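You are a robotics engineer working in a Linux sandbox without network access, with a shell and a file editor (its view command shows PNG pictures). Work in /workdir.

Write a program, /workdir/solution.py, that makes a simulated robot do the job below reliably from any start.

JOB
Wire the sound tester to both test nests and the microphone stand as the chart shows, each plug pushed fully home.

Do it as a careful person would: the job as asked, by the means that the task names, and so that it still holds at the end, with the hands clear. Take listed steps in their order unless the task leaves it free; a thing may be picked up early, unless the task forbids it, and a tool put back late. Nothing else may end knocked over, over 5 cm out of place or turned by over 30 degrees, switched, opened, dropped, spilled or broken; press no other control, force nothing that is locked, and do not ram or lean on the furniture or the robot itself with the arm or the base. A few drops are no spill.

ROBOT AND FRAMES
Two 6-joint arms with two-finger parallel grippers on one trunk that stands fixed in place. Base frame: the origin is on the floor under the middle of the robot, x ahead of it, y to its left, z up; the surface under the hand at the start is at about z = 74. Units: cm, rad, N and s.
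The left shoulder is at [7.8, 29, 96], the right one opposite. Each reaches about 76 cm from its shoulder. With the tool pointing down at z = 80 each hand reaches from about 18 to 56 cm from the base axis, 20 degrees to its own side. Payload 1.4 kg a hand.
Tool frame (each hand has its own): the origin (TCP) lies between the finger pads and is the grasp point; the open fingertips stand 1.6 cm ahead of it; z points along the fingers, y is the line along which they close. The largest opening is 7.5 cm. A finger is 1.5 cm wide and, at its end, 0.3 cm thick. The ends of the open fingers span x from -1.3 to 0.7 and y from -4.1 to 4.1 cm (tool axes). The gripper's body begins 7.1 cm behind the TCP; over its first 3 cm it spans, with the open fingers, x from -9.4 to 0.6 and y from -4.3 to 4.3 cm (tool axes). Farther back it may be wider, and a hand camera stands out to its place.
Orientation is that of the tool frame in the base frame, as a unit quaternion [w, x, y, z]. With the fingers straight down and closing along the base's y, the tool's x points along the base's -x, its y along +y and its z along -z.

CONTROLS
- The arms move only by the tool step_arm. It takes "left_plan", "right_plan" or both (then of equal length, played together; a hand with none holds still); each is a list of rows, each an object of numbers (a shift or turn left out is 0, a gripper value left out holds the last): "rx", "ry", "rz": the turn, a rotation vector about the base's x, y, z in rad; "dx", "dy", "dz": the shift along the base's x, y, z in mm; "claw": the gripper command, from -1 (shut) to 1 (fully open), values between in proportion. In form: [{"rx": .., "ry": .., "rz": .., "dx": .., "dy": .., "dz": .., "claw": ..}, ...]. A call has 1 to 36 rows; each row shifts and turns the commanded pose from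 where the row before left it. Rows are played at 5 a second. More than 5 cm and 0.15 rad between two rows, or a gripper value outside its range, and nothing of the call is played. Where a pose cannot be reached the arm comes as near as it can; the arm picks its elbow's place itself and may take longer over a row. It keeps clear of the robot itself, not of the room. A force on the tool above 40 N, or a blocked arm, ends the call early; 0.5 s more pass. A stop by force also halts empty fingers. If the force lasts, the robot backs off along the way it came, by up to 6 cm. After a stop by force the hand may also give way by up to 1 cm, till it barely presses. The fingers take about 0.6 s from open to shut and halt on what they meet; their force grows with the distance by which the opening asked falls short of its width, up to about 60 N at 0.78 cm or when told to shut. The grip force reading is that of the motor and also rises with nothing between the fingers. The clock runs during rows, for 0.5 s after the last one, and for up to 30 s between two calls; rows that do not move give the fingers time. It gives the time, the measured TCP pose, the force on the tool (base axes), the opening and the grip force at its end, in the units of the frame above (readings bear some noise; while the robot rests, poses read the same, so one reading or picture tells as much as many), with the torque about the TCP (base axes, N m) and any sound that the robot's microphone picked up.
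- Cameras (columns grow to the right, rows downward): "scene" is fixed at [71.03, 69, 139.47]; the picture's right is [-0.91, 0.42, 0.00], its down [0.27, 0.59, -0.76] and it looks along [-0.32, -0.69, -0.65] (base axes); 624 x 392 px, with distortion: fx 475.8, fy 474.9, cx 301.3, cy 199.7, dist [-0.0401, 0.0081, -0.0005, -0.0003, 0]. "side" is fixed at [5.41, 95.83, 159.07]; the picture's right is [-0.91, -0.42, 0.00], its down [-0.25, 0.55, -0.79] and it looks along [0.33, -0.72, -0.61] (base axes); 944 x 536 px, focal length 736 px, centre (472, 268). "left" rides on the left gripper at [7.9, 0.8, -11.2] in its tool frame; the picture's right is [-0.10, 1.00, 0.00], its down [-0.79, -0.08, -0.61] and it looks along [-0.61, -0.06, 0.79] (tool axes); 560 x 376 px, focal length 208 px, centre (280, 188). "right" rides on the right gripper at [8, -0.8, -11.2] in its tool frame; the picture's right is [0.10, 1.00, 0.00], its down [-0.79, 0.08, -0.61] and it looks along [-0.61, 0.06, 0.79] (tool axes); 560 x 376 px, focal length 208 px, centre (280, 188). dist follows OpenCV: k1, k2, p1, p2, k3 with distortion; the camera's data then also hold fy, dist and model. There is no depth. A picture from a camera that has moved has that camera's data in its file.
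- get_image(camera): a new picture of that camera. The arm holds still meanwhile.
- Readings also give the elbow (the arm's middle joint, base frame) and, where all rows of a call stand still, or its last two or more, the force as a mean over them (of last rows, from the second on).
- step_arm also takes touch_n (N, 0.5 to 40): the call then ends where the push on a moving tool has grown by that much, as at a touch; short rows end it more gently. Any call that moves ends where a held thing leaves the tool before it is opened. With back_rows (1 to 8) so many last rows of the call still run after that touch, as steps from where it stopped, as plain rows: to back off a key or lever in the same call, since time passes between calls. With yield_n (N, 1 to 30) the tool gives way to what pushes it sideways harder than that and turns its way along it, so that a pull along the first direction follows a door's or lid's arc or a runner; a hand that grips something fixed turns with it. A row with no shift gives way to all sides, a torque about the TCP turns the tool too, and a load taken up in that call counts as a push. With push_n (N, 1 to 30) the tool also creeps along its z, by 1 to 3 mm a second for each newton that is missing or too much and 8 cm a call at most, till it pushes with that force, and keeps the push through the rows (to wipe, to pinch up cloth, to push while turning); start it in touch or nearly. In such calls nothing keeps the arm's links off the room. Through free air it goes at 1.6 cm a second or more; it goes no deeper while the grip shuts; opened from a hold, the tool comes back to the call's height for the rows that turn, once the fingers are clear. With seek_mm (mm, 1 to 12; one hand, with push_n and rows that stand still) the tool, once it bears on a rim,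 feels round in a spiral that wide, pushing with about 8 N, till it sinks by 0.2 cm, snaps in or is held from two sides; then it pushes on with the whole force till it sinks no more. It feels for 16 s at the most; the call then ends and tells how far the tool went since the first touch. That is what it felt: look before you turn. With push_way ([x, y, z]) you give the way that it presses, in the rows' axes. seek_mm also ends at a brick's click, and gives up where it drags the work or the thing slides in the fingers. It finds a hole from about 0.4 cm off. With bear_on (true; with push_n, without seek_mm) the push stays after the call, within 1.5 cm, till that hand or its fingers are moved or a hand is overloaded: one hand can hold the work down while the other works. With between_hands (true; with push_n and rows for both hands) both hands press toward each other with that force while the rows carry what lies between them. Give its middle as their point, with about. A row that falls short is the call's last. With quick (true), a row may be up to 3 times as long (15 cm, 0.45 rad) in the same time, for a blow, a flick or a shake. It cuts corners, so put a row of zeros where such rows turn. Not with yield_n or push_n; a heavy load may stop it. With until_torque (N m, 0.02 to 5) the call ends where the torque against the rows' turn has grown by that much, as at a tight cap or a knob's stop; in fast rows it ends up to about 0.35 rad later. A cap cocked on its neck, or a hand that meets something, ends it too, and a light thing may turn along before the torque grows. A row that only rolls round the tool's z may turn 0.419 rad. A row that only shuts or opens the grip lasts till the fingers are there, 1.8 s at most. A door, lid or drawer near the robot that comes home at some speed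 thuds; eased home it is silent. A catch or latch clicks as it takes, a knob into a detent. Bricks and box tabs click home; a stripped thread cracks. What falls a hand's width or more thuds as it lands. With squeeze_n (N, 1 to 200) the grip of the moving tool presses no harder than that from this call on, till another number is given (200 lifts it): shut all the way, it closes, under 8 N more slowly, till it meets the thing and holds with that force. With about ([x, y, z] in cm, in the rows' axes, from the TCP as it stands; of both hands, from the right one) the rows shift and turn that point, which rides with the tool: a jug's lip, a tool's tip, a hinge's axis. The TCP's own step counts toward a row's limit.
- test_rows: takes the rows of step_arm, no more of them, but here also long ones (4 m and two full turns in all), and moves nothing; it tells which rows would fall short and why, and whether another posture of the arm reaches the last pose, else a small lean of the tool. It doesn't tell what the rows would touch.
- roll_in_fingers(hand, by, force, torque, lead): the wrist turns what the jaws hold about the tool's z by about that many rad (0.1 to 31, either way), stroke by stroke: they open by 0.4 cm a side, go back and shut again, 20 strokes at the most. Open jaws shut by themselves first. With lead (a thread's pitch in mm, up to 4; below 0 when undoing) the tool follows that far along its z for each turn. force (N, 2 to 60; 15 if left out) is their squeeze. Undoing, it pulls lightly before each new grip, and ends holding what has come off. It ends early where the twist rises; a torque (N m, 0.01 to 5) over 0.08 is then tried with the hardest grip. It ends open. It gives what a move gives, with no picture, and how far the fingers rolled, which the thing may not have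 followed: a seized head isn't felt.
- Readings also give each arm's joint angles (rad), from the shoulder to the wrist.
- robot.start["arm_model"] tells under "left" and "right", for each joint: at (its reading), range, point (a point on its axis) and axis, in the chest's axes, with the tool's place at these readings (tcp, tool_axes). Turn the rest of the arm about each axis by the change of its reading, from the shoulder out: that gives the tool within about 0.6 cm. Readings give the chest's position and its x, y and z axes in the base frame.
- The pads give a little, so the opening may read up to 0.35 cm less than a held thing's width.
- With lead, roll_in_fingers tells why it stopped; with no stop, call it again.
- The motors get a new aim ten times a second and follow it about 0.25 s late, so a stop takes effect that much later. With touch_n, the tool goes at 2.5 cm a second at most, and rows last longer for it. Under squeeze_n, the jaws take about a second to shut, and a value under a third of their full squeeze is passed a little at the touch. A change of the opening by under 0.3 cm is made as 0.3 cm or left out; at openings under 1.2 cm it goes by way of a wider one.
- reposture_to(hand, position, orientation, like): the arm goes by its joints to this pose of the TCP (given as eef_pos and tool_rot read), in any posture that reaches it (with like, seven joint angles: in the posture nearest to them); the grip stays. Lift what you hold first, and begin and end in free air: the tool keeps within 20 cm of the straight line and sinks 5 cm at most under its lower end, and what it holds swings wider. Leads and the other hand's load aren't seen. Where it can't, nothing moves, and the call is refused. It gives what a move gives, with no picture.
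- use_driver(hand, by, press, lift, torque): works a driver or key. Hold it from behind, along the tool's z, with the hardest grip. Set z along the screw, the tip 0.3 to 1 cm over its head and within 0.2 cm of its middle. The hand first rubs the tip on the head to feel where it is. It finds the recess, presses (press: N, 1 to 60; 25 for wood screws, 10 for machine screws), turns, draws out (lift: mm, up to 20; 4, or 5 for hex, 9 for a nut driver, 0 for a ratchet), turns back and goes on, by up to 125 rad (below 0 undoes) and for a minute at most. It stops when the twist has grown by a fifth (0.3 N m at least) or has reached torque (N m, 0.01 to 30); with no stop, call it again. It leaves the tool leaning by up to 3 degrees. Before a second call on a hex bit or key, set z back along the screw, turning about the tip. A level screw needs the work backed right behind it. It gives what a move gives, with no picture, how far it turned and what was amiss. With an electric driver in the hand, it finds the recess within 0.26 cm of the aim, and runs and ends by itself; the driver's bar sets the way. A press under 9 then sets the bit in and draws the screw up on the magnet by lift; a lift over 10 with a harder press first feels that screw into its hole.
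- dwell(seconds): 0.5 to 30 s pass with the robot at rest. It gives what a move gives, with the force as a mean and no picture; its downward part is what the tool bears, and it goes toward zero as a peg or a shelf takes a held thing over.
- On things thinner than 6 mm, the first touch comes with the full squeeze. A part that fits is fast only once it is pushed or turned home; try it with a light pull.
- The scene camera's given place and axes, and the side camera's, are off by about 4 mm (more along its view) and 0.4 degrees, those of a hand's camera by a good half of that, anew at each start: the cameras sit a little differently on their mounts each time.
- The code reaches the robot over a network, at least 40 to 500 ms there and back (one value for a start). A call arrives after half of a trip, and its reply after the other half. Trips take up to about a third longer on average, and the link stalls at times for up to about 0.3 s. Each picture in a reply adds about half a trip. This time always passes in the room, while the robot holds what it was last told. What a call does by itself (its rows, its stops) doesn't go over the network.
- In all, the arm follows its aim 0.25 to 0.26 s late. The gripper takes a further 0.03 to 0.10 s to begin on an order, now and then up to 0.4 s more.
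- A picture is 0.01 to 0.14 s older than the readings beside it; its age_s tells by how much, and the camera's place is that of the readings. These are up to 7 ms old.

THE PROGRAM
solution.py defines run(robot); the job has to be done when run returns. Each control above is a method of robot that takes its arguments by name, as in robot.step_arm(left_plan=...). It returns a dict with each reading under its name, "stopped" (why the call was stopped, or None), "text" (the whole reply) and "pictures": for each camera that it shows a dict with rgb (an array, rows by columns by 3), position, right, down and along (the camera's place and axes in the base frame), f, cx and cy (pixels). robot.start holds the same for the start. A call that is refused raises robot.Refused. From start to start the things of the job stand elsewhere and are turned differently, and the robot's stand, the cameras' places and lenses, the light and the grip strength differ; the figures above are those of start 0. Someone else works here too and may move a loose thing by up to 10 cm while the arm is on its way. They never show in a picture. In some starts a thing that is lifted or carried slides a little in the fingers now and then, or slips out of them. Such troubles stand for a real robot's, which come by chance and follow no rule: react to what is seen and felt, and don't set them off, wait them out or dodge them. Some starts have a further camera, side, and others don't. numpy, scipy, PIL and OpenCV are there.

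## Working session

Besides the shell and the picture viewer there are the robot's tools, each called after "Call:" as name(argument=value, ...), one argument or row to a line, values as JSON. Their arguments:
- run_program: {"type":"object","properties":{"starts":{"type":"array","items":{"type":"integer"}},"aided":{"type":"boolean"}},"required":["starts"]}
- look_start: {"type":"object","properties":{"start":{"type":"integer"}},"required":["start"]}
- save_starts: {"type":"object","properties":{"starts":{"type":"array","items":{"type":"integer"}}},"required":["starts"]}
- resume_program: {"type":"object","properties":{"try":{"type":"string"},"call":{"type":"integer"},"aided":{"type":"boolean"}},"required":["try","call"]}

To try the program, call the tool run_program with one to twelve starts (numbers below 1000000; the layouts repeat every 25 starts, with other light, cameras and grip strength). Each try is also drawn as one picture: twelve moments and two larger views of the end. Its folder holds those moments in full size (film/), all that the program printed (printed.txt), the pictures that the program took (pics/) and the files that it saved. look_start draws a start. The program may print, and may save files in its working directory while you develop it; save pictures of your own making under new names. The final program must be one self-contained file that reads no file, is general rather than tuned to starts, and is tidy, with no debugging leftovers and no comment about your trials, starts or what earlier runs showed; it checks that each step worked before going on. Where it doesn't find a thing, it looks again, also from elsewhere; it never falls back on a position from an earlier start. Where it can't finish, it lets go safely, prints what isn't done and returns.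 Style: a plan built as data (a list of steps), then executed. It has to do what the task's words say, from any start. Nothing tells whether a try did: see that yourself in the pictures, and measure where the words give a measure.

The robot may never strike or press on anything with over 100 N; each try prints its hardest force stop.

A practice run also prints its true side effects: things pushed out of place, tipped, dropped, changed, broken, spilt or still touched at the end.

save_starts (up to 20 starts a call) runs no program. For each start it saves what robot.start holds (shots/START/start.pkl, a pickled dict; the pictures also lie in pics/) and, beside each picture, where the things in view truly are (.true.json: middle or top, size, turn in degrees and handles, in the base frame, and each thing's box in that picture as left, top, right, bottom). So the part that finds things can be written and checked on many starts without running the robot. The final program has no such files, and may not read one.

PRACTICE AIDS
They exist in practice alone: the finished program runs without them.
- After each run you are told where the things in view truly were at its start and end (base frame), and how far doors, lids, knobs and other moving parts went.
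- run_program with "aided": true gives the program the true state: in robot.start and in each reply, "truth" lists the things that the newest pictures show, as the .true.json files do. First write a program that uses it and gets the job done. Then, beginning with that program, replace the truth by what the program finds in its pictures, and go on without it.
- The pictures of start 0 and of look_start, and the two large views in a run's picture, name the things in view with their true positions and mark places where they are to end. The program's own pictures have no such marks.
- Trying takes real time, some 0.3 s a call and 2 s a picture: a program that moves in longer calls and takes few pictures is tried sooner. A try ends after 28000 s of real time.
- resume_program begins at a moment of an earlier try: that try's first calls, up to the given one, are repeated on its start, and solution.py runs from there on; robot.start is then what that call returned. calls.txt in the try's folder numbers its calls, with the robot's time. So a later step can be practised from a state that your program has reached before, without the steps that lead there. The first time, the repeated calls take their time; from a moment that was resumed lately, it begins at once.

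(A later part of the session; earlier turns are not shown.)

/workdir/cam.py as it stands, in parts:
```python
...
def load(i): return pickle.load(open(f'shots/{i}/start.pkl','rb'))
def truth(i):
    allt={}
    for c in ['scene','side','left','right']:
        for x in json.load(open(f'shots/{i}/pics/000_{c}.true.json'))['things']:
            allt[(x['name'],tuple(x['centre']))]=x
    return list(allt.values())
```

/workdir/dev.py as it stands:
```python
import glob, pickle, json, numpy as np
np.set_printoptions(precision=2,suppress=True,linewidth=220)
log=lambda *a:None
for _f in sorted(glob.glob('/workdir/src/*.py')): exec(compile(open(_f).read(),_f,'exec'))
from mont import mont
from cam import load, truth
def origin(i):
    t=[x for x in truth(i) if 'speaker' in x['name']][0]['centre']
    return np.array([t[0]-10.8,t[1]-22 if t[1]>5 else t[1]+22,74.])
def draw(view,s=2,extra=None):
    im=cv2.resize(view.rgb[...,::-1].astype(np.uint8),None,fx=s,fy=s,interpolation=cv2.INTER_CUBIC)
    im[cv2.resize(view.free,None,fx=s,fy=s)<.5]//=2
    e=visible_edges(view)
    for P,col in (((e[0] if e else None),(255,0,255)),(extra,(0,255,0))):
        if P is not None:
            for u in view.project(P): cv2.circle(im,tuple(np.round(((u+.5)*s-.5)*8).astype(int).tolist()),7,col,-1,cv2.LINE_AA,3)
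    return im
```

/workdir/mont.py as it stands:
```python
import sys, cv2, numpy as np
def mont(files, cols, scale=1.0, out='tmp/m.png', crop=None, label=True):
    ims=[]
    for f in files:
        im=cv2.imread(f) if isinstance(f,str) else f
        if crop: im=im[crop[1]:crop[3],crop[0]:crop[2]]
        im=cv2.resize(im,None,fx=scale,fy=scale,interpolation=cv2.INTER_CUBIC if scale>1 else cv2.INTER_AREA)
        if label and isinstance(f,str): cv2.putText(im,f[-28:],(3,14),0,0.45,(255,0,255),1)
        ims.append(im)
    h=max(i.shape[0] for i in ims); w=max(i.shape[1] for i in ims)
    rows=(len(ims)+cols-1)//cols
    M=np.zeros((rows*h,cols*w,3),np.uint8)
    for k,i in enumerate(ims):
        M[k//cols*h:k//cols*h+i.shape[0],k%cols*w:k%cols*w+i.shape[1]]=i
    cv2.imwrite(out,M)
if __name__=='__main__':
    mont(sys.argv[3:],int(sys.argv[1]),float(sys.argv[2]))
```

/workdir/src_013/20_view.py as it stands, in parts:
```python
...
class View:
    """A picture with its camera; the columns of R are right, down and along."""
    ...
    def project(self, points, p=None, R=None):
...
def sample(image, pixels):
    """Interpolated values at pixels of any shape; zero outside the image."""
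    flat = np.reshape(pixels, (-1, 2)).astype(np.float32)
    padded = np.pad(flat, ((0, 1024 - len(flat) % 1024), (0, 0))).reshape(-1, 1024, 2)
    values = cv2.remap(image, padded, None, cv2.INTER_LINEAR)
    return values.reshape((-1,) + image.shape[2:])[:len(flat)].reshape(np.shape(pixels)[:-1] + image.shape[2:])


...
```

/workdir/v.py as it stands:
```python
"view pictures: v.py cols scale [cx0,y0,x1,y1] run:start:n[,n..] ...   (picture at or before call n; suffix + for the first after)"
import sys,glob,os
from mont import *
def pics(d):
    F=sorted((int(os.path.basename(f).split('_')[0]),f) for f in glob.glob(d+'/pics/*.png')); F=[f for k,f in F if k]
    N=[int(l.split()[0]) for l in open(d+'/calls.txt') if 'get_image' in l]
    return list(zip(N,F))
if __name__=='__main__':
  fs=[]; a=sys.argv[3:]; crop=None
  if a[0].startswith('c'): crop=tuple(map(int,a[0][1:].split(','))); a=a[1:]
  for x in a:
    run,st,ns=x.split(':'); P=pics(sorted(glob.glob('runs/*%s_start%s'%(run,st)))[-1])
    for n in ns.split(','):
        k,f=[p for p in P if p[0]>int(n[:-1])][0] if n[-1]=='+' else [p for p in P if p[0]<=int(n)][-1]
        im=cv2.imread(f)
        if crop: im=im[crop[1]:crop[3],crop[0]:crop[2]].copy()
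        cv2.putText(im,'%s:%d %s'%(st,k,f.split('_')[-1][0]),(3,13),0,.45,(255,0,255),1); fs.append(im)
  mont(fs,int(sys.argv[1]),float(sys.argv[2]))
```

```bash
cd /workdir && cat > a21.py <<'E'
import glob,re,sys,numpy as np
np.set_printoptions(precision=2,suppress=True,linewidth=200)
def fl(s): return [float(v) for v in s.split()]
R=[];D=[];I=[]
for d in sorted(glob.glob('runs/*%s_start*'%sys.argv[1])):
    for b in open(d+'/out.txt').read().split('== ')[1:]:
        name=b.split(' t=')[0]; st={}
        for m in re.finditer(r'(lifted|before|pressed|after) #(\d+) q(\S+) (\w) beta (\S+) \((\S+)\) mid \[(.*?)\] \(\[(.*?)\]\) op (\S+)(?: edge \[(.*?)\] F \[(.*?)\])?',b):
            st[m.group(1)]=dict(n=m.group(2),q=float(m.group(3)),c=m.group(4),b=float(m.group(5)),eb=float(m.group(6)),m=fl(m.group(7)),em=fl(m.group(8)),e=fl(m.group(10) or ''),F=fl(m.group(11) or ''))
        for m in re.finditer(r'inspect \[(.*?)\] \[(.*?)\] #(\d+) (\w)\S+ \S+ \S+? ?err \[(.*?)\] (\S+) tilt (\d+) est (\S+)'.replace(r'\S+ \S+ \S+? ?err','.*? err'),b):
            I.append((d[5:],m.group(3),m.group(4),m.group(2),fl(m.group(5)),int(m.group(7)),float(m.group(8))))
        if 'after' in st: R.append((d[9:],name,st,b.count('peck'),'snapped True' in b))
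        elif 'lifted' in st: D.append((d[9:],name,st,b.count('peck'),'snapped True' in b))
if __name__=='__main__':
  for d,name,s,pk,ok in sorted(R,key=lambda r:r[2]['after']['c']):
    print(d[6:],s['after']['n'],s['after']['c'],'b %3.0f %3.0f %3.0f'%(s['before']['b'],s['pressed']['b'],s['after']['b']),'m %.2f %.2f > %.2f %.2f'%(*s['before']['m'],*s['after']['m']),'E %.2f %.2f'%tuple(s['pressed']['e']),'pk',pk,'' if ok else 'FAIL')
  print('direct')
  for d,name,s,pk,ok in D: s=s['lifted']; print(d[6:],s['n'],s['c'],'q',s['q'],'b',s['b'],'dm',np.subtract(s['m'],s['em']),'pk',pk,'' if ok else 'FAIL')
  E=np.array([i[4]+[i[6]-i[5]] for i in I]); print(len(I),np.percentile(E,[0,5,25,50,75,95,100],axis=0))
  for i in I:
    if abs(i[6]-i[5])>4 or abs(i[4][2])>.2 or 'False' in i[3]: print(i)
E
python3 a21.py 014
```

```text
 40 r b  -0  32  31 m -0.03 0.95 > -0.07 0.80 E -2.27 -0.21 pk 1 
 108 r b   0  32  32 m -0.10 0.95 > -0.09 0.82 E -2.14 -0.10 pk 1 
 158 r b  -0  31  31 m -0.02 0.96 > -0.01 0.99 E -2.38 -0.28 pk 1 
1 36 r b  -0  32  31 m -0.07 0.95 > -0.10 0.88 E -2.40 -0.40 pk 1 
1 138 r b   0  32  32 m 0.03 0.94 > 0.02 0.89 E -2.32 -0.34 pk 1 
2 38 r b  -1  31  31 m 0.20 0.97 > 0.19 0.97 E -2.17 -0.09 pk 1 
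2 87 r b  11  27  27 m -0.22 0.77 > -0.14 0.64 E -2.59 -0.46 pk 1 
2 141 r b  -1  29  29 m -0.03 1.00 > 0.01 0.69 E -2.35 -0.36 pk 1 
2 194 r b   0  26  26 m -0.02 1.03 > 0.04 0.81 E -2.46 -0.31 pk 1 
4 39 r b  -0  32  33 m -0.13 1.26 > -0.05 1.14 E -2.41 -0.15 pk 1 
4 90 r b  -0  27  28 m 0.10 1.09 > 0.11 1.20 E -2.30 0.09 pk 1 
4 142 r b  -0  29  28 m 0.29 1.10 > 0.23 1.14 E -2.10 0.05 pk 1 
4 191 r b  -0  28  28 m 0.05 1.00 > 0.05 0.88 E -2.42 -0.37 pk 2 
2 43 r b   0  30  30 m -0.05 0.96 > 0.02 0.82 E -2.37 -0.32 pk 1 
2 86 r b  -0  30  29 m 0.09 1.04 > 0.05 0.98 E -2.37 -0.33 pk 1 
2 141 r b  -0  32  32 m -0.05 0.99 > 0.00 0.83 E -2.33 -0.31 pk 1 
2 190 r b  12  36  36 m -0.28 1.38 > -0.19 1.16 E -2.57 -0.50 pk 1 
 38 r b   0  31  32 m -0.14 0.92 > -0.13 0.94 E -2.43 -0.33 pk 1 
 86 r b   1  40  39 m -0.72 1.26 > -0.49 0.83 E -2.66 -0.66 pk 1 
 136 r b   0  34  34 m -0.28 1.02 > -0.20 0.85 E -2.46 -0.48 pk 1 
 750 w b   0  17  17 m -0.07 0.94 > -0.14 0.93 E -1.92 0.71 pk 1 
 803 w b  -6  27  27 m 0.38 1.31 > 0.38 1.33 E -2.04 0.13 pk 1 
 852 w b   1  43  43 m -0.12 1.64 > -0.21 1.92 E -2.28 0.47 pk 1 
 900 w b  -0  29  29 m -0.32 0.98 > -0.21 0.81 E -2.62 -0.34 pk 1 
1 334 w b  -0  32  31 m 0.23 0.92 > 0.20 0.79 E -2.25 -0.33 pk 1 
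1 384 w b  -0  28  28 m -0.10 1.00 > 0.01 0.82 E -2.40 -0.41 pk 1 
1 440 w b  -1  29  29 m 0.24 0.89 > 0.35 0.95 E -2.11 -0.16 pk 1 
1 488 w b  -0  27  27 m -0.04 1.02 > -0.02 0.86 E -2.45 -0.33 pk 1 
2 348 w b  -2  29  29 m 0.04 0.95 > 0.02 0.86 E -2.34 -0.34 pk 1 
2 400 w b  12  30  30 m -0.27 1.00 > -0.27 0.93 E -2.55 -0.20 pk 1 
2 446 w b  -0  32  33 m -0.13 0.96 > -0.06 0.83 E -2.41 -0.42 pk 1 
2 501 w b  -0  32  31 m 0.22 1.55 > 0.19 1.41 E -2.04 0.30 pk 1 
4 337 w b   0  10  10 m -0.14 1.10 > -0.15 1.10 E -1.85 1.16 pk 10 FAIL
4 464 w b  18  31  31 m 0.05 1.34 > 0.01 1.31 E -2.29 0.07 pk 1 
4 566 w b  -0  30  30 m 0.03 1.08 > 0.02 0.95 E -2.29 -0.16 pk 1 
4 631 w b   0  32  32 m -0.41 1.04 > -0.38 0.78 E -2.57 -0.40 pk 1 
2 329 w b  -0  33  32 m 0.02 1.01 > -0.04 0.96 E -2.33 -0.32 pk 1 
2 380 w b   3  26  26 m 0.01 0.92 > 0.02 0.86 E -2.49 -0.25 pk 1 
2 425 w b  -0  33  32 m 0.04 1.02 > 0.12 0.95 E -2.23 -0.21 pk 1 
2 479 w b  -0  25  25 m 0.18 1.02 > 0.18 0.96 E -2.26 -0.15 pk 1 
 317 w b   1  33  34 m 0.40 1.03 > 0.32 1.11 E -2.05 -0.06 pk 1 
 433 w b   0  31  31 m -0.05 0.94 > 0.00 0.86 E -2.36 -0.42 pk 2 
 496 w b  -0  28  28 m 0.03 0.98 > 0.11 0.89 E -2.37 -0.23 pk 1 
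 247 y b   0  20  20 m -0.18 0.86 > -0.17 0.77 E -2.14 0.34 pk 1 FAIL
 306 y b   8  22  21 m -0.15 0.82 > -0.09 0.49 E -1.87 0.14 pk 10 FAIL
 464 y b  17  19  20 m -0.03 1.10 > -0.07 0.67 E -2.10 0.31 pk 0 FAIL
 514 y b  16  20  19 m 0.23 1.12 > 0.18 0.66 E -1.76 0.28 pk 10 FAIL
 702 y b   0  24  24 m -0.09 0.88 > -0.08 0.66 E -2.33 0.03 pk 1 
1 232 y b   0  20  20 m -0.13 0.73 > -0.12 0.39 E -2.09 0.00 pk 1 
2 243 y b  -0  20  19 m -0.15 0.83 > -0.06 0.40 E -2.11 0.12 pk 1 
2 296 y b   9  27  28 m -0.23 0.96 > -0.19 0.69 E -2.12 0.06 pk 1 
4 249 y b  -0  21  21 m 0.04 0.85 > 0.06 0.52 E -1.87 0.14 pk 1 
2 236 y b   0  21  21 m -0.14 0.90 > -0.20 0.62 E -2.02 0.30 pk 1 
 219 y b   0  21  20 m -0.18 0.87 > -0.12 0.61 E -2.05 0.25 pk 1 
 270 y b   8  26  25 m 0.00 0.87 > -0.01 0.73 E -2.08 0.06 pk 1 
direct
 197 r q 0.83 b 28.6 dm [-0.13  0.17] pk 1 
1 72 r q 0.0 b 32.9 dm [-0.33  0.22] pk 2 
1 180 r q 0.86 b 33.1 dm [-0.16  0.12] pk 1 
1 278 y q 0.71 b 32.4 dm [-0.13  0.16] pk 1 
4 285 y q 0.78 b 30.0 dm [0.06 0.52] pk 1 
4 500 w q 0.68 b 32.7 dm [0.   0.32] pk 1 
2 273 y q 0.8 b 27.9 dm [-0.39  0.21] pk 1 
 173 r q 0.81 b 35.8 dm [-0.11 -0.09] pk 1 
 350 w q 0.71 b 38.2 dm [-0.23  0.11] pk 5 
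68 [[-0.15 -0.11 -0.07 -4.3 ]
 [-0.08 -0.08 -0.03 -1.26]
 [-0.02 -0.02  0.01 -0.32]
 [ 0.    0.01  0.06  0.3 ]
 [ 0.04  0.05  0.11  1.05]
 [ 0.08  0.11  0.18  3.33]
 [ 0.15  0.13  0.21  5.1 ]]
('014_start1', '832', 'w', 'True, False', [0.04, 0.04, -0.0], 90, 90.0)
('014_start11', '212', 'y', 'True, True', [-0.0, -0.08, 0.08], 90, 85.7)
('014_start11', '413', 'w', 'True, False', [0.07, 0.09, -0.0], 90, 90.0)
('014_start14', '17', 'r', 'True, True', [0.11, 0.07, 0.21], 90, 92.7)
('014_start3', '114', 'r', 'True, True', [0.01, 0.03, 0.21], 90, 90.0)
('014_start3', '342', 'w', 'True, True', [-0.02, 0.06, 0.1], 72, 77.1)
```

```bash
cd /workdir && grep -h "pressed" runs/014_start*/out.txt | awk '{print}' | sed -e 's/ \+/ /g' -e 's/(.*) mid/mid/' -e 's/(\[.*\]) op/op/' | grep -E " y |#33[0-9]|#74[0-9]|#3[0-9] " | cut -c1-120; python3 v.py 3 1 014:14:333,335 014:1:748,245 014:3:217,315
```

```text
 pressed #37 q0.88 r beta 31.8 mid [-0.02 0.81] op 1.16 edge [-2.27 -0.21] F [ 4. 2. -6.]
 pressed #244 q0.72 y beta 20.2 mid [-0.09 0.74] op 1.40 edge [-2.14 0.34] F [ 2. 1. -9.]
 pressed #303 q0.74 y beta 21.7 mid [-0.03 0.47] op 1.40 edge [-1.87 0.14] F [ 3. 1. -8.]
 pressed #461 q0.73 y beta 19.2 mid [-0.06 0.73] op 1.41 edge [-2.1 0.31] F [ 3. -0. -9.]
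 pressed #511 q0.66 y beta 19.5 mid [0.29 0.65] op 1.40 edge [-1.76 0.28] F [ 4. 1. -11.]
 pressed #699 q0.77 y beta 23.9 mid [-0.1 0.72] op 1.40 edge [-2.33 0.03] F [ 4. -2. -8.]
 pressed #747 q0.80 w beta 17.4 mid [-0.06 0.88] op 1.16 edge [-1.92 0.71] F [ 5. 3. -11.]
 pressed #33 q0.85 r beta 31.9 mid [-0.07 0.81] op 1.17 edge [-2.4 -0.4] F [ 3. -1. -5.]
 pressed #229 q0.71 y beta 19.9 mid [-0.04 0.39] op 1.41 edge [-2.09 0. ] F [ 4. -1. -8.]
 pressed #331 q0.77 w beta 31.8 mid [0.17 0.89] op 1.17 edge [-2.25 -0.33] F [ 4. 4. -7.]
 pressed #35 q0.81 r beta 30.7 mid [0.12 1.02] op 1.15 edge [-2.17 -0.09] F [ 4. -1. -6.]
 pressed #240 q0.68 y beta 19.5 mid [-0.05 0.49] op 1.40 edge [-2.11 0.12] F [ 6. 0. -7.]
 pressed #293 q0.75 y beta 27.4 mid [-0.21 0.6 ] op 1.40 edge [-2.12 0.06] F [ 6. -5. -7.]
 pressed #36 q0.84 r beta 32.3 mid [-0.09 1.08] op 1.15 edge [-2.41 -0.15] F [ 4. -0. -5.]
 pressed #246 q0.68 y beta 20.9 mid [0.06 0.45] op 1.39 edge [-1.87 0.14] F [ 3. -0. -7.]
 pressed #334 q0.72 w beta 10.5 mid [-0.12 1.08] op 1.15 edge [-1.85 1.16] F [ 5. 4. -13.]
 pressed #233 q0.66 y beta 20.6 mid [-0.09 0.61] op 1.40 edge [-2.02 0.3 ] F [ 5. -1. -8.]
 pressed #35 q0.82 r beta 31.4 mid [-0.11 0.9 ] op 1.15 edge [-2.43 -0.33] F [ 4. 0. -5.]
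 pressed #216 q0.73 y beta 21.0 mid [-0.12 0.57] op 1.40 edge [-2.05 0.25] F [ 4. 0. -10.]
 pressed #267 q0.70 y beta 25.6 mid [0.04 0.66] op 1.40 edge [-2.08 0.06] F [ 4. -1. -7.]
```

View /workdir/tmp/m.png

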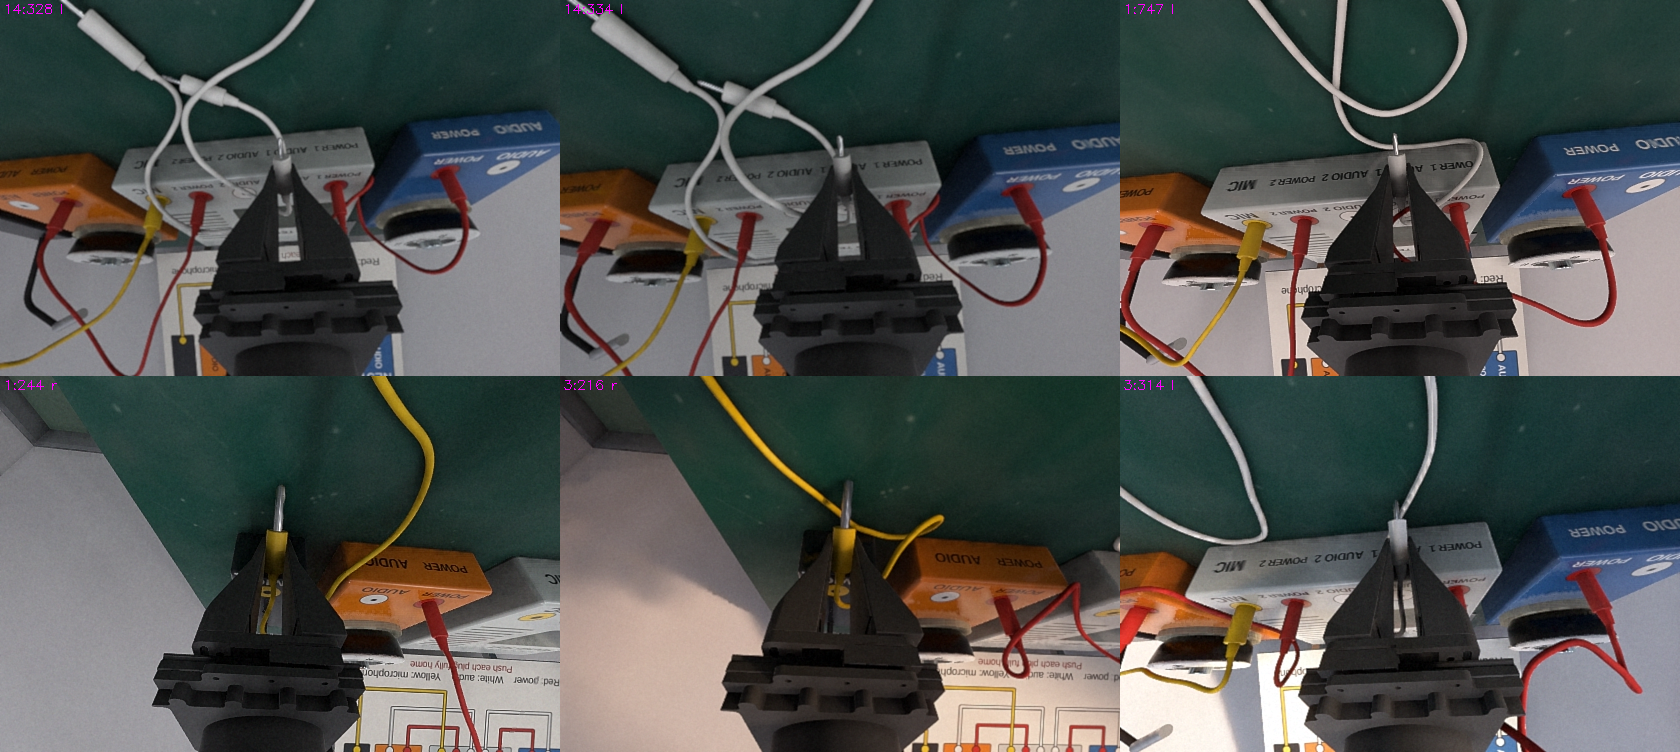

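```bash
cd /workdir && ls runs | tr '\n' ' '; echo; grep -H -i -E "slipp|left the|leaves|no longer" runs/01*/out.txt | cut -c1-170 | head -30; python3 att.py 014 | cut -c1-200; cat runs/014_start3/printed.txt | head
```

```text
003_start0 004_start0 004_start1 005_start0 006_start0 007_start0 008_start0 008_start1 008_start2 009_start1 009_start2 009_start6 010_start1 010_start6 011_start0 011_start1 011_start2 011_start3 011_start4 011_start5 012_start2 012_start3 012_start4 012_start7 012_start8 012_start9 013_start10 013_start11 013_start12 013_start13 013_start14 013_start15 013_start16 013_start17 013_start18 013_start19 013_start20 013_start7 014_start1 014_start11 014_start12 014_start14 014_start22 014_start3 
runs/013_start18/out.txt:STOP 513 stopped in row 6 (right hand): the held thing left the tool; the commanded pose is now the measured one
runs/013_start18/out.txt:     TEXT 513 stopped in row 6 (right hand): the held thing left the tool; the commanded pose is now the measured one
runs/013_start18/out.txt:   SETBACK the plug has slipped out
1 TP1 rel l 0.3 #69 (-12.4,21.0,6) t90>(-16,16,14) c-0.1 o1.06  
1 standMIC rol r 0.0 #225 (-16.9,-36.4,26) t90 c-0.1 o1.29 |sh0.08 e40 x-0.09 t0 pk1  STOP 265  3 (right hand):  40 N ;STOP 266  9 (right hand):  43 N 
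1 standMIC rol r 0.0 #287 (-17.4,-32.3,5) t82 c-0.1 o1.30 |sh-0.05 e22 x-0.07 t2 pk10  
1 standMIC rol r -0.3 #444 (-18.2,-32.3,-4) t90 c0.1 o1.32 |sh0.03 e32 x-0.08 t2 pk0  STOP 472  3 (right hand):  42 N 
1 standMIC rol r -0.3 #495 (-16.7,-32.6,-9) t90 c0.1 o1.32 |sh0.00 e28 x-0.06 t2 pk10  
1 standMIC   
1 clean 9
3 N1A dir l -0.3 #342 (-22.0,3.6,-10) t72 c0.1 o1.08 |sh-0.15 e44 x0.01 t4 pk5 OK 
3 clean 9
11 clean 10
12 clean 10
14 TA1 rol l 0.0 #317 (-27.2,6.5,-28) t90 c0.0 o1.06 |sh0.10 e21 x0.07 t1 pk10  
14 N2A rel r 0.3 #594 (-11.8,-2.0,-5) t73>(-18,-16,43) c-0.1 o1.08  
14 clean 10
22 clean 10
```

```bash
cd /workdir && cat > a22.py <<'E'
"jumps of the plug in the hand between looks"
import glob,re,sys,numpy as np
for d in sorted(glob.glob('runs/01[1-4]_start*')):
    n=0;out=[]
    for b in open(d+'/out.txt').read().split('== ')[1:]:
        T=re.findall(r'F 0 q(\S+) .*?#(\d+) sh (\S+) e(\d+).*true-est \[(.*?)\] tilt (\d+)',b)
        n+=bool(T)
        S=[(int(t[1]),float(t[2]),float(t[4].split()[0]),float(t[4].split()[2]),int(t[5])) for t in T if float(t[0])>.6 and int(t[5])<25][:4]
        for a,c in zip(S,S[1:]):
            if abs((c[1]-c[3])-(a[1]-a[3]))>.25 or abs(c[2]-a[2])>.25: out.append((a,c))
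    print(d[5:],n,out if out else '')
E
python3 a22.py | cut -c1-260
```

```text
011_start0 10 
011_start1 11 
011_start2 7 
011_start3 11 
011_start4 9 
011_start5 9 
012_start2 6 
012_start3 6 
012_start4 6 
012_start7 11 
012_start8 6 
012_start9 6 
013_start10 11 
013_start11 9 
013_start12 16 
013_start13 10 
013_start14 13 
013_start15 9 
013_start16 9 
013_start17 12 
013_start18 10 
013_start19 11 
013_start20 14 
013_start7 12 
014_start1 13 
014_start11 10 
014_start12 10 
014_start14 11 
014_start22 10 
014_start3 10 
```

```bash
cd /workdir && grep -n -B22 -A3 "STOP 513" runs/013_start18/out.txt | sed -e 's/ \+/ /g' | cut -c1-190; grep -c . runs/013_start18/calls.txt; grep -i -h -E "someone|moved" runs/01*/printed.txt | sort | uniq -c
```

```text
267- survey 1 [np.float64(0.83)] #477 w (-24,-7,0)0.9
268- ends [0] crowd [0.07]
269- roll right 0.0 False #477 w(-24.0,-7.5,0)0.91 err [-0.02 0.05 0. ] 0 tilt 90 -> [-27.5 0. 0.6] [-1. -0. -0.]
270- above q0.71 #479 w(-24.0,-7.5,0)0.97 err [-0.01 0.03 0. ] 0 tilt 90
271- contact [ 0.09 -0.13 -0.23] [0.4, 0.2, 5.8]
272- shut 1.07
273- contact [-0.2 -0.13 0.09] [0.4, 0.0, 1.4]
274- down #489 along 0.20 aside 0.40 up 0.20 yaw 0 tilt 90 op 1.15 f 5.9 hand 
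275- regrip #492 along -1.60 aside -0.10 up -0.00 yaw 4 tilt 90 op 1.01 f 55.9 hand [ 0.56 -0.07 0.65]
276- F 0 q0.79 seen [-18.58 31.86 3.06] #494 sh -0.80 e22 op 1.01 rd [-18.58 31.86 3.06] F [-1. -1. -2.] rot [15.3 84. -7.9] | true-est [ 0.19 0.1 -0.68] tilt 86
277- F 0 q0.63 seen [-7.89 0.59 3.13] #496 sh -0.80 e7 op 0.99 rd [-7.89 0.59 3.13] F [ 0. -0. 2.] rot [0.8 5.5 1. ] | true-est [ 0.64 -0.02 0.08] tilt 8
278- F 0 q0.62 seen [-0.74 0.15 1.38] #498 sh -0.80 e7 op 0.99 rd [-0.74 0.15 1.38] F [-4. 0. 1.] rot [-0.1 1.6 0.1] | true-est [ 0.68 -0.05 0.12] tilt 4
279- F 0 q0.64 seen [-0.23 0.15 0.78] #500 sh -0.80 e8 op 0.99 rd [-0.23 0.16 0.78] F [-5. -0. 1.] rot [0. 0.5 0. ] | true-est [ 0.74 -0.08 0.12] tilt 3
280- F 0 q0.64 seen [0.04 0.04 0.77] #502 sh -0.80 e7 op 0.99 rd [0.04 0.04 0.77] F [-1. -0. 2.] rot [ 0.1 -0.2 0.1] | true-est [ 0.67 -0.12 0.13] tilt 3
281- peck 0.00 from [0.07 0.01 0.39]
282- F 6 q0.62 seen [-0.06 -0.02 -0.15] #505 sh -0.80 e7 op 0.99 rd [-0.17 0.1 -0.38] F [-1. 0. 5.] rot [0. 0.2 0. ] | true-est [ 0.75 -0.06 0.15] tilt 3
283- F10 q0.52 seen [-0.29 0.11 -0.41] #507 sh -0.80 e7 op 0.99 rd [-0.29 0.11 -0.66] F [ 2. -0. 9.] rot [-0.1 0.1 0.1] | true-est [ 0.99 -0.19 0.66] tilt 3
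284- push 9 [-0.1 0.02 -0.62] [-2. 0. 12.]
285- push 12 [-0.27 0.12 -0.75] [-2. -0. 13.]
286- push 15 [-0.25 0.26 -1.1 ] [ 0. -0. 15.]
287- push 15 [-0.22 0.29 -1.17] [ 3. -0. 13.]
288- push 18 [-0.23 0.36 -1.27] [ 4. -2. 15.]
289:STOP 513 stopped in row 6 (right hand): the held thing left the tool; the commanded pose is now the measured one
290- TEXT 513 stopped in row 6 (right hand): the held thing left the tool; the commanded pose is now the measured one
291- SETBACK the plug has slipped out
292-== nest 2 AUDIO t=822
542
      2 nest 1 AUDIO: the plug has moved out of reach
      7 nest 2 AUDIO: the plug has moved out of reach
      1 nest 2 POWER: the plug has moved out of reach
      6 tester MIC: the plug has moved out of reach
      1 tester POWER 1: the plug has moved out of reach
      1 tester POWER 2: the plug has moved out of reach
```

```bash
cd /workdir && cat > a23.py <<'E'
from dev import *
ims=[]
for i in range(25):
    st=load(i); o=origin(i)
    X,Y=np.meshgrid(np.arange(0,-32,-1/9),np.arange(35,-42,-1/9),indexing='ij')
    P=np.stack([X,Y,0*X+.3],-1)+o
    best=None
    for c in ('side','scene'):
        if c in st['pictures']:
            v=View(st['pictures'][c]); best=sample(v.rgb,v.project(P)); break
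    ims.append(best)
import glob
print([ (i,[round(t['top_z'],1) for t in truth(i) if 'lead' in t['name']]) for i in range(25)])
E
python3 a23.py; sed -n 1,20p cam.py; sed -n 1,12p mont.py
```

```text
[(0, [74.6, 74.6, 74.6, 75.6, 74.7]), (1, [74.6, 74.6, 75.5, 74.6, 74.7]), (2, [74.6, 74.6, 74.6, 74.6, 74.7]), (3, [78.3, 74.6, 74.6, 75.0, 74.7]), (4, [74.6, 74.6, 74.7, 75.2, 74.7]), (5, [74.6, 77.6, 75.3, 74.6, 74.7]), (6, [74.6, 76.0, 74.6, 74.6, 74.7]), (7, [74.6, 74.6, 74.6, 74.6, 78.4]), (8, [79.6, 74.6, 74.6, 74.6, 74.7]), (9, [74.6, 78.1, 74.6, 74.6, 74.7]), (10, [74.6, 74.6, 74.9, 74.6, 74.7]), (11, [74.6, 74.6, 74.8, 74.6, 74.8]), (12, [74.6, 74.7, 74.6, 74.6, 74.7]), (13, [74.6, 74.7, 74.6, 74.6, 74.7]), (14, [74.6, 74.6, 82.1, 74.6, 74.7]), (15, [74.6, 74.6, 74.8, 74.6, 74.7]), (16, [74.6, 74.6, 74.6, 74.6, 74.7]), (17, [74.6, 74.6, 74.6, 74.6, 74.7]), (18, [74.6, 74.6, 74.6, 74.6, 74.7]), (19, [74.6, 74.6, 74.6, 74.6, 74.7]), (20, [74.6, 74.6, 74.6, 74.6, 74.7]), (21, [74.6, 74.6, 74.6, 74.6, 74.7]), (22, [80.2, 74.6, 74.6, 80.0, 74.7]), (23, [74.6, 74.6, 74.6, 74.6, 74.7]), (24, [74.6, 74.6, 81.1, 74.6, 74.7])]
import numpy as np, cv2, pickle, json
class Cam:
    def __init__(s,d):
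        s.p=np.array(d['position'],float); R=np.array([d['right'],d['down'],d['along']],float).T
        u,_,vt=np.linalg.svd(R); s.R=u@vt
        s.K=np.array([[d['f'],0,d['cx']],[0,d.get('fy',d['f']),d['cy']],[0,0,1.]])
        s.dist=np.array(d.get('dist',np.zeros(5)),float); s.rgb=d.get('rgb')
    def proj(s,X):
        X=np.asarray(X,float); sh=X.shape[:-1]
        c=(X.reshape(-1,3)-s.p)@s.R
        x,y=c[:,0]/c[:,2],c[:,1]/c[:,2]; r=x*x+y*y; k=s.dist
        g=1+k[0]*r+k[1]*r*r+k[4]*r**3
        xd=x*g+2*k[2]*x*y+k[3]*(r+2*x*x); yd=y*g+k[2]*(r+2*y*y)+2*k[3]*x*y
        return np.stack([xd*s.K[0,0]+s.K[0,2],yd*s.K[1,1]+s.K[1,2]],-1).reshape(sh+(2,))
    def ray(s,uv):
        n=cv2.undistortPoints(np.asarray(uv,float).reshape(-1,1,2),s.K,s.dist).reshape(-1,2)
        d=np.c_[n,np.ones(len(n))]@s.R.T
        return d/np.linalg.norm(d,axis=1)[:,None]
    def at_z(s,uv,z):
        d=s.ray(uv); return s.p+d*((z-s.p[2])/d[:,2])[:,None]
import sys, cv2, numpy as np
def mont(files, cols, scale=1.0, out='tmp/m.png', crop=None, label=True):
    ims=[]
    for f in files:
        im=cv2.imread(f) if isinstance(f,str) else f
        if crop: im=im[crop[1]:crop[3],crop[0]:crop[2]]
        im=cv2.resize(im,None,fx=scale,fy=scale,interpolation=cv2.INTER_CUBIC if scale>1 else cv2.INTER_AREA)
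        if label and isinstance(f,str): cv2.putText(im,f[-28:],(3,14),0,0.45,(255,0,255),1)
        ims.append(im)
    h=max(i.shape[0] for i in ims); w=max(i.shape[1] for i in ims)
    rows=(len(ims)+cols-1)//cols
    M=np.zeros((rows*h,cols*w,3),np.uint8)
```

```bash
cd /workdir && cat > a24.py <<'E'
import glob,re,sys,numpy as np
n=0
for d in sorted(glob.glob('runs/%s_start*'%sys.argv[1])):
    for b in open(d+'/out.txt').read().split('== ')[1:]:
        m=re.search(r'(roll|relocate|direct) \w+ (\S+) \w+ #(\d+) (\w)',b); c=re.search(r'contact \[(.*?)\]',b); o=re.search(r'shut (\S+)',b); cr=re.search(r'crowd \[(.*?)\]',b)
        if not(m and c): continue
        n+=1; z=float(c.group(1).split()[2]); op=float(o.group(1)) if o else 0; w=1.3 if m.group(4)=='y' else 1.07
        if (z>.22 and float(m.group(2))>-.4) or abs(op-w)>.06 or float(cr.group(1).split()[0])>.09: print(d[5:],m.groups(),'c',z,'o',op,'crowd',cr.group(1),re.findall(r'risen.*',b)[:1],'OK' if 'snapped True' in b else '')
print(n)
E
python3 a24.py '01[234]' | cut -c1-170; grep -h final runs/014_start{3,12}/out.txt
```

```text
013_start11 ('roll', '0.0', '110', 'r') c 1.19 o 0 crowd 0.49 [] 
013_start11 ('roll', '0.3', '125', 'r') c 1.01 o 0 crowd 0.5 [] 
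013_start11 ('roll', '-0.3', '140', 'r') c 0.64 o 0 crowd 0.51 [] 
013_start11 ('roll', '0.0', '169', 'y') c 0.03 o 1.3 crowd 0.12 0.31 [] OK
013_start12 ('roll', '0.0', '643', 'y') c -0.03 o 1.34 crowd 0.16 [] 
013_start12 ('roll', '0.0', '788', 'w') c -0.11 o 1.06 crowd 0.1  0.02 [] OK
013_start12 ('roll', '0.0', '938', 'w') c 0.02 o 1.09 crowd 0.22 [] OK
013_start13 ('roll', '0.3', '347', 'w') c 2.58 o 0 crowd 0.   0.04 [] 
013_start14 ('roll', '0.0', '13', 'r') c 0.46 o 1.06 crowd 0.01 0.01 [] OK
013_start14 ('roll', '0.0', '682', 'w') c -0.12 o 1.08 crowd 0.12 [] 
013_start15 ('direct', '-0.6', '341', 'w') c 0.67 o 0 crowd 0.02 0.28 [] 
013_start15 ('roll', '0.0', '424', 'w') c 1.02 o 0 crowd 0.36 0.43 [] 
013_start15 ('roll', '0.3', '441', 'w') c 0.94 o 0 crowd 0.35 0.42 [] 
013_start15 ('roll', '0.6', '455', 'w') c 0.24 o 1.05 crowd 0.34 0.42 [] 
013_start18 ('roll', '0.0', '164', 'r') c 0.24 o 1.07 crowd 0.26 [] OK
013_start7 ('roll', '0.0', '183', 'y') c -0.13 o 1.33 crowd 0.1  0.13 [] 
013_start7 ('roll', '0.0', '421', 'w') c 0.24 o 1.09 crowd 0.1  0.01 [] OK
014_start1 ('roll', '0.0', '781', 'w') c 0.17 o 1.05 crowd 0.2 [] OK
014_start1 ('roll', '0.0', '832', 'w') c 0.52 o 1.01 crowd 0.05 0.08 [] OK
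014_start1 ('roll', '0.0', '881', 'w') c -0.01 o 1.07 crowd 0.13 [] OK
014_start11 ('roll', '0.0', '212', 'y') c -0.13 o 1.3 crowd 0.16 0.17 [] OK
014_start12 ('roll', '0.0', '220', 'y') c -0.18 o 1.34 crowd 0.12 0.2  [] OK
014_start12 ('roll', '0.0', '476', 'w') c 0.35 o 1.04 crowd 0.01 [] OK
014_start14 ('roll', '0.0', '171', 'r') c -0.1 o 1.08 crowd 0.12 [] OK
014_start14 ('roll', '0.0', '612', 'w') c -0.06 o 1.08 crowd 0.14 [] OK
014_start3 ('roll', '0.0', '63', 'r') c -0.12 o 1.06 crowd 0.12 ['risen [-0.44  0.11  0.24] 0.5128811216966246'] OK
240
  final 0.8021739130434783 517
  final 0.7532679738562091 520
  final 0.7830882352941176 522
  final 0.8081023454157783 522
  final 0.7586750788643533 525
  final 0.7775768535262206 528
```

```bash
cd /workdir && python3 v.py 3 1 014:3:517,520,522 014:12:522,525,528 013:15:9999 013:13:9999 014:1:931
```

```text
(no output)
```

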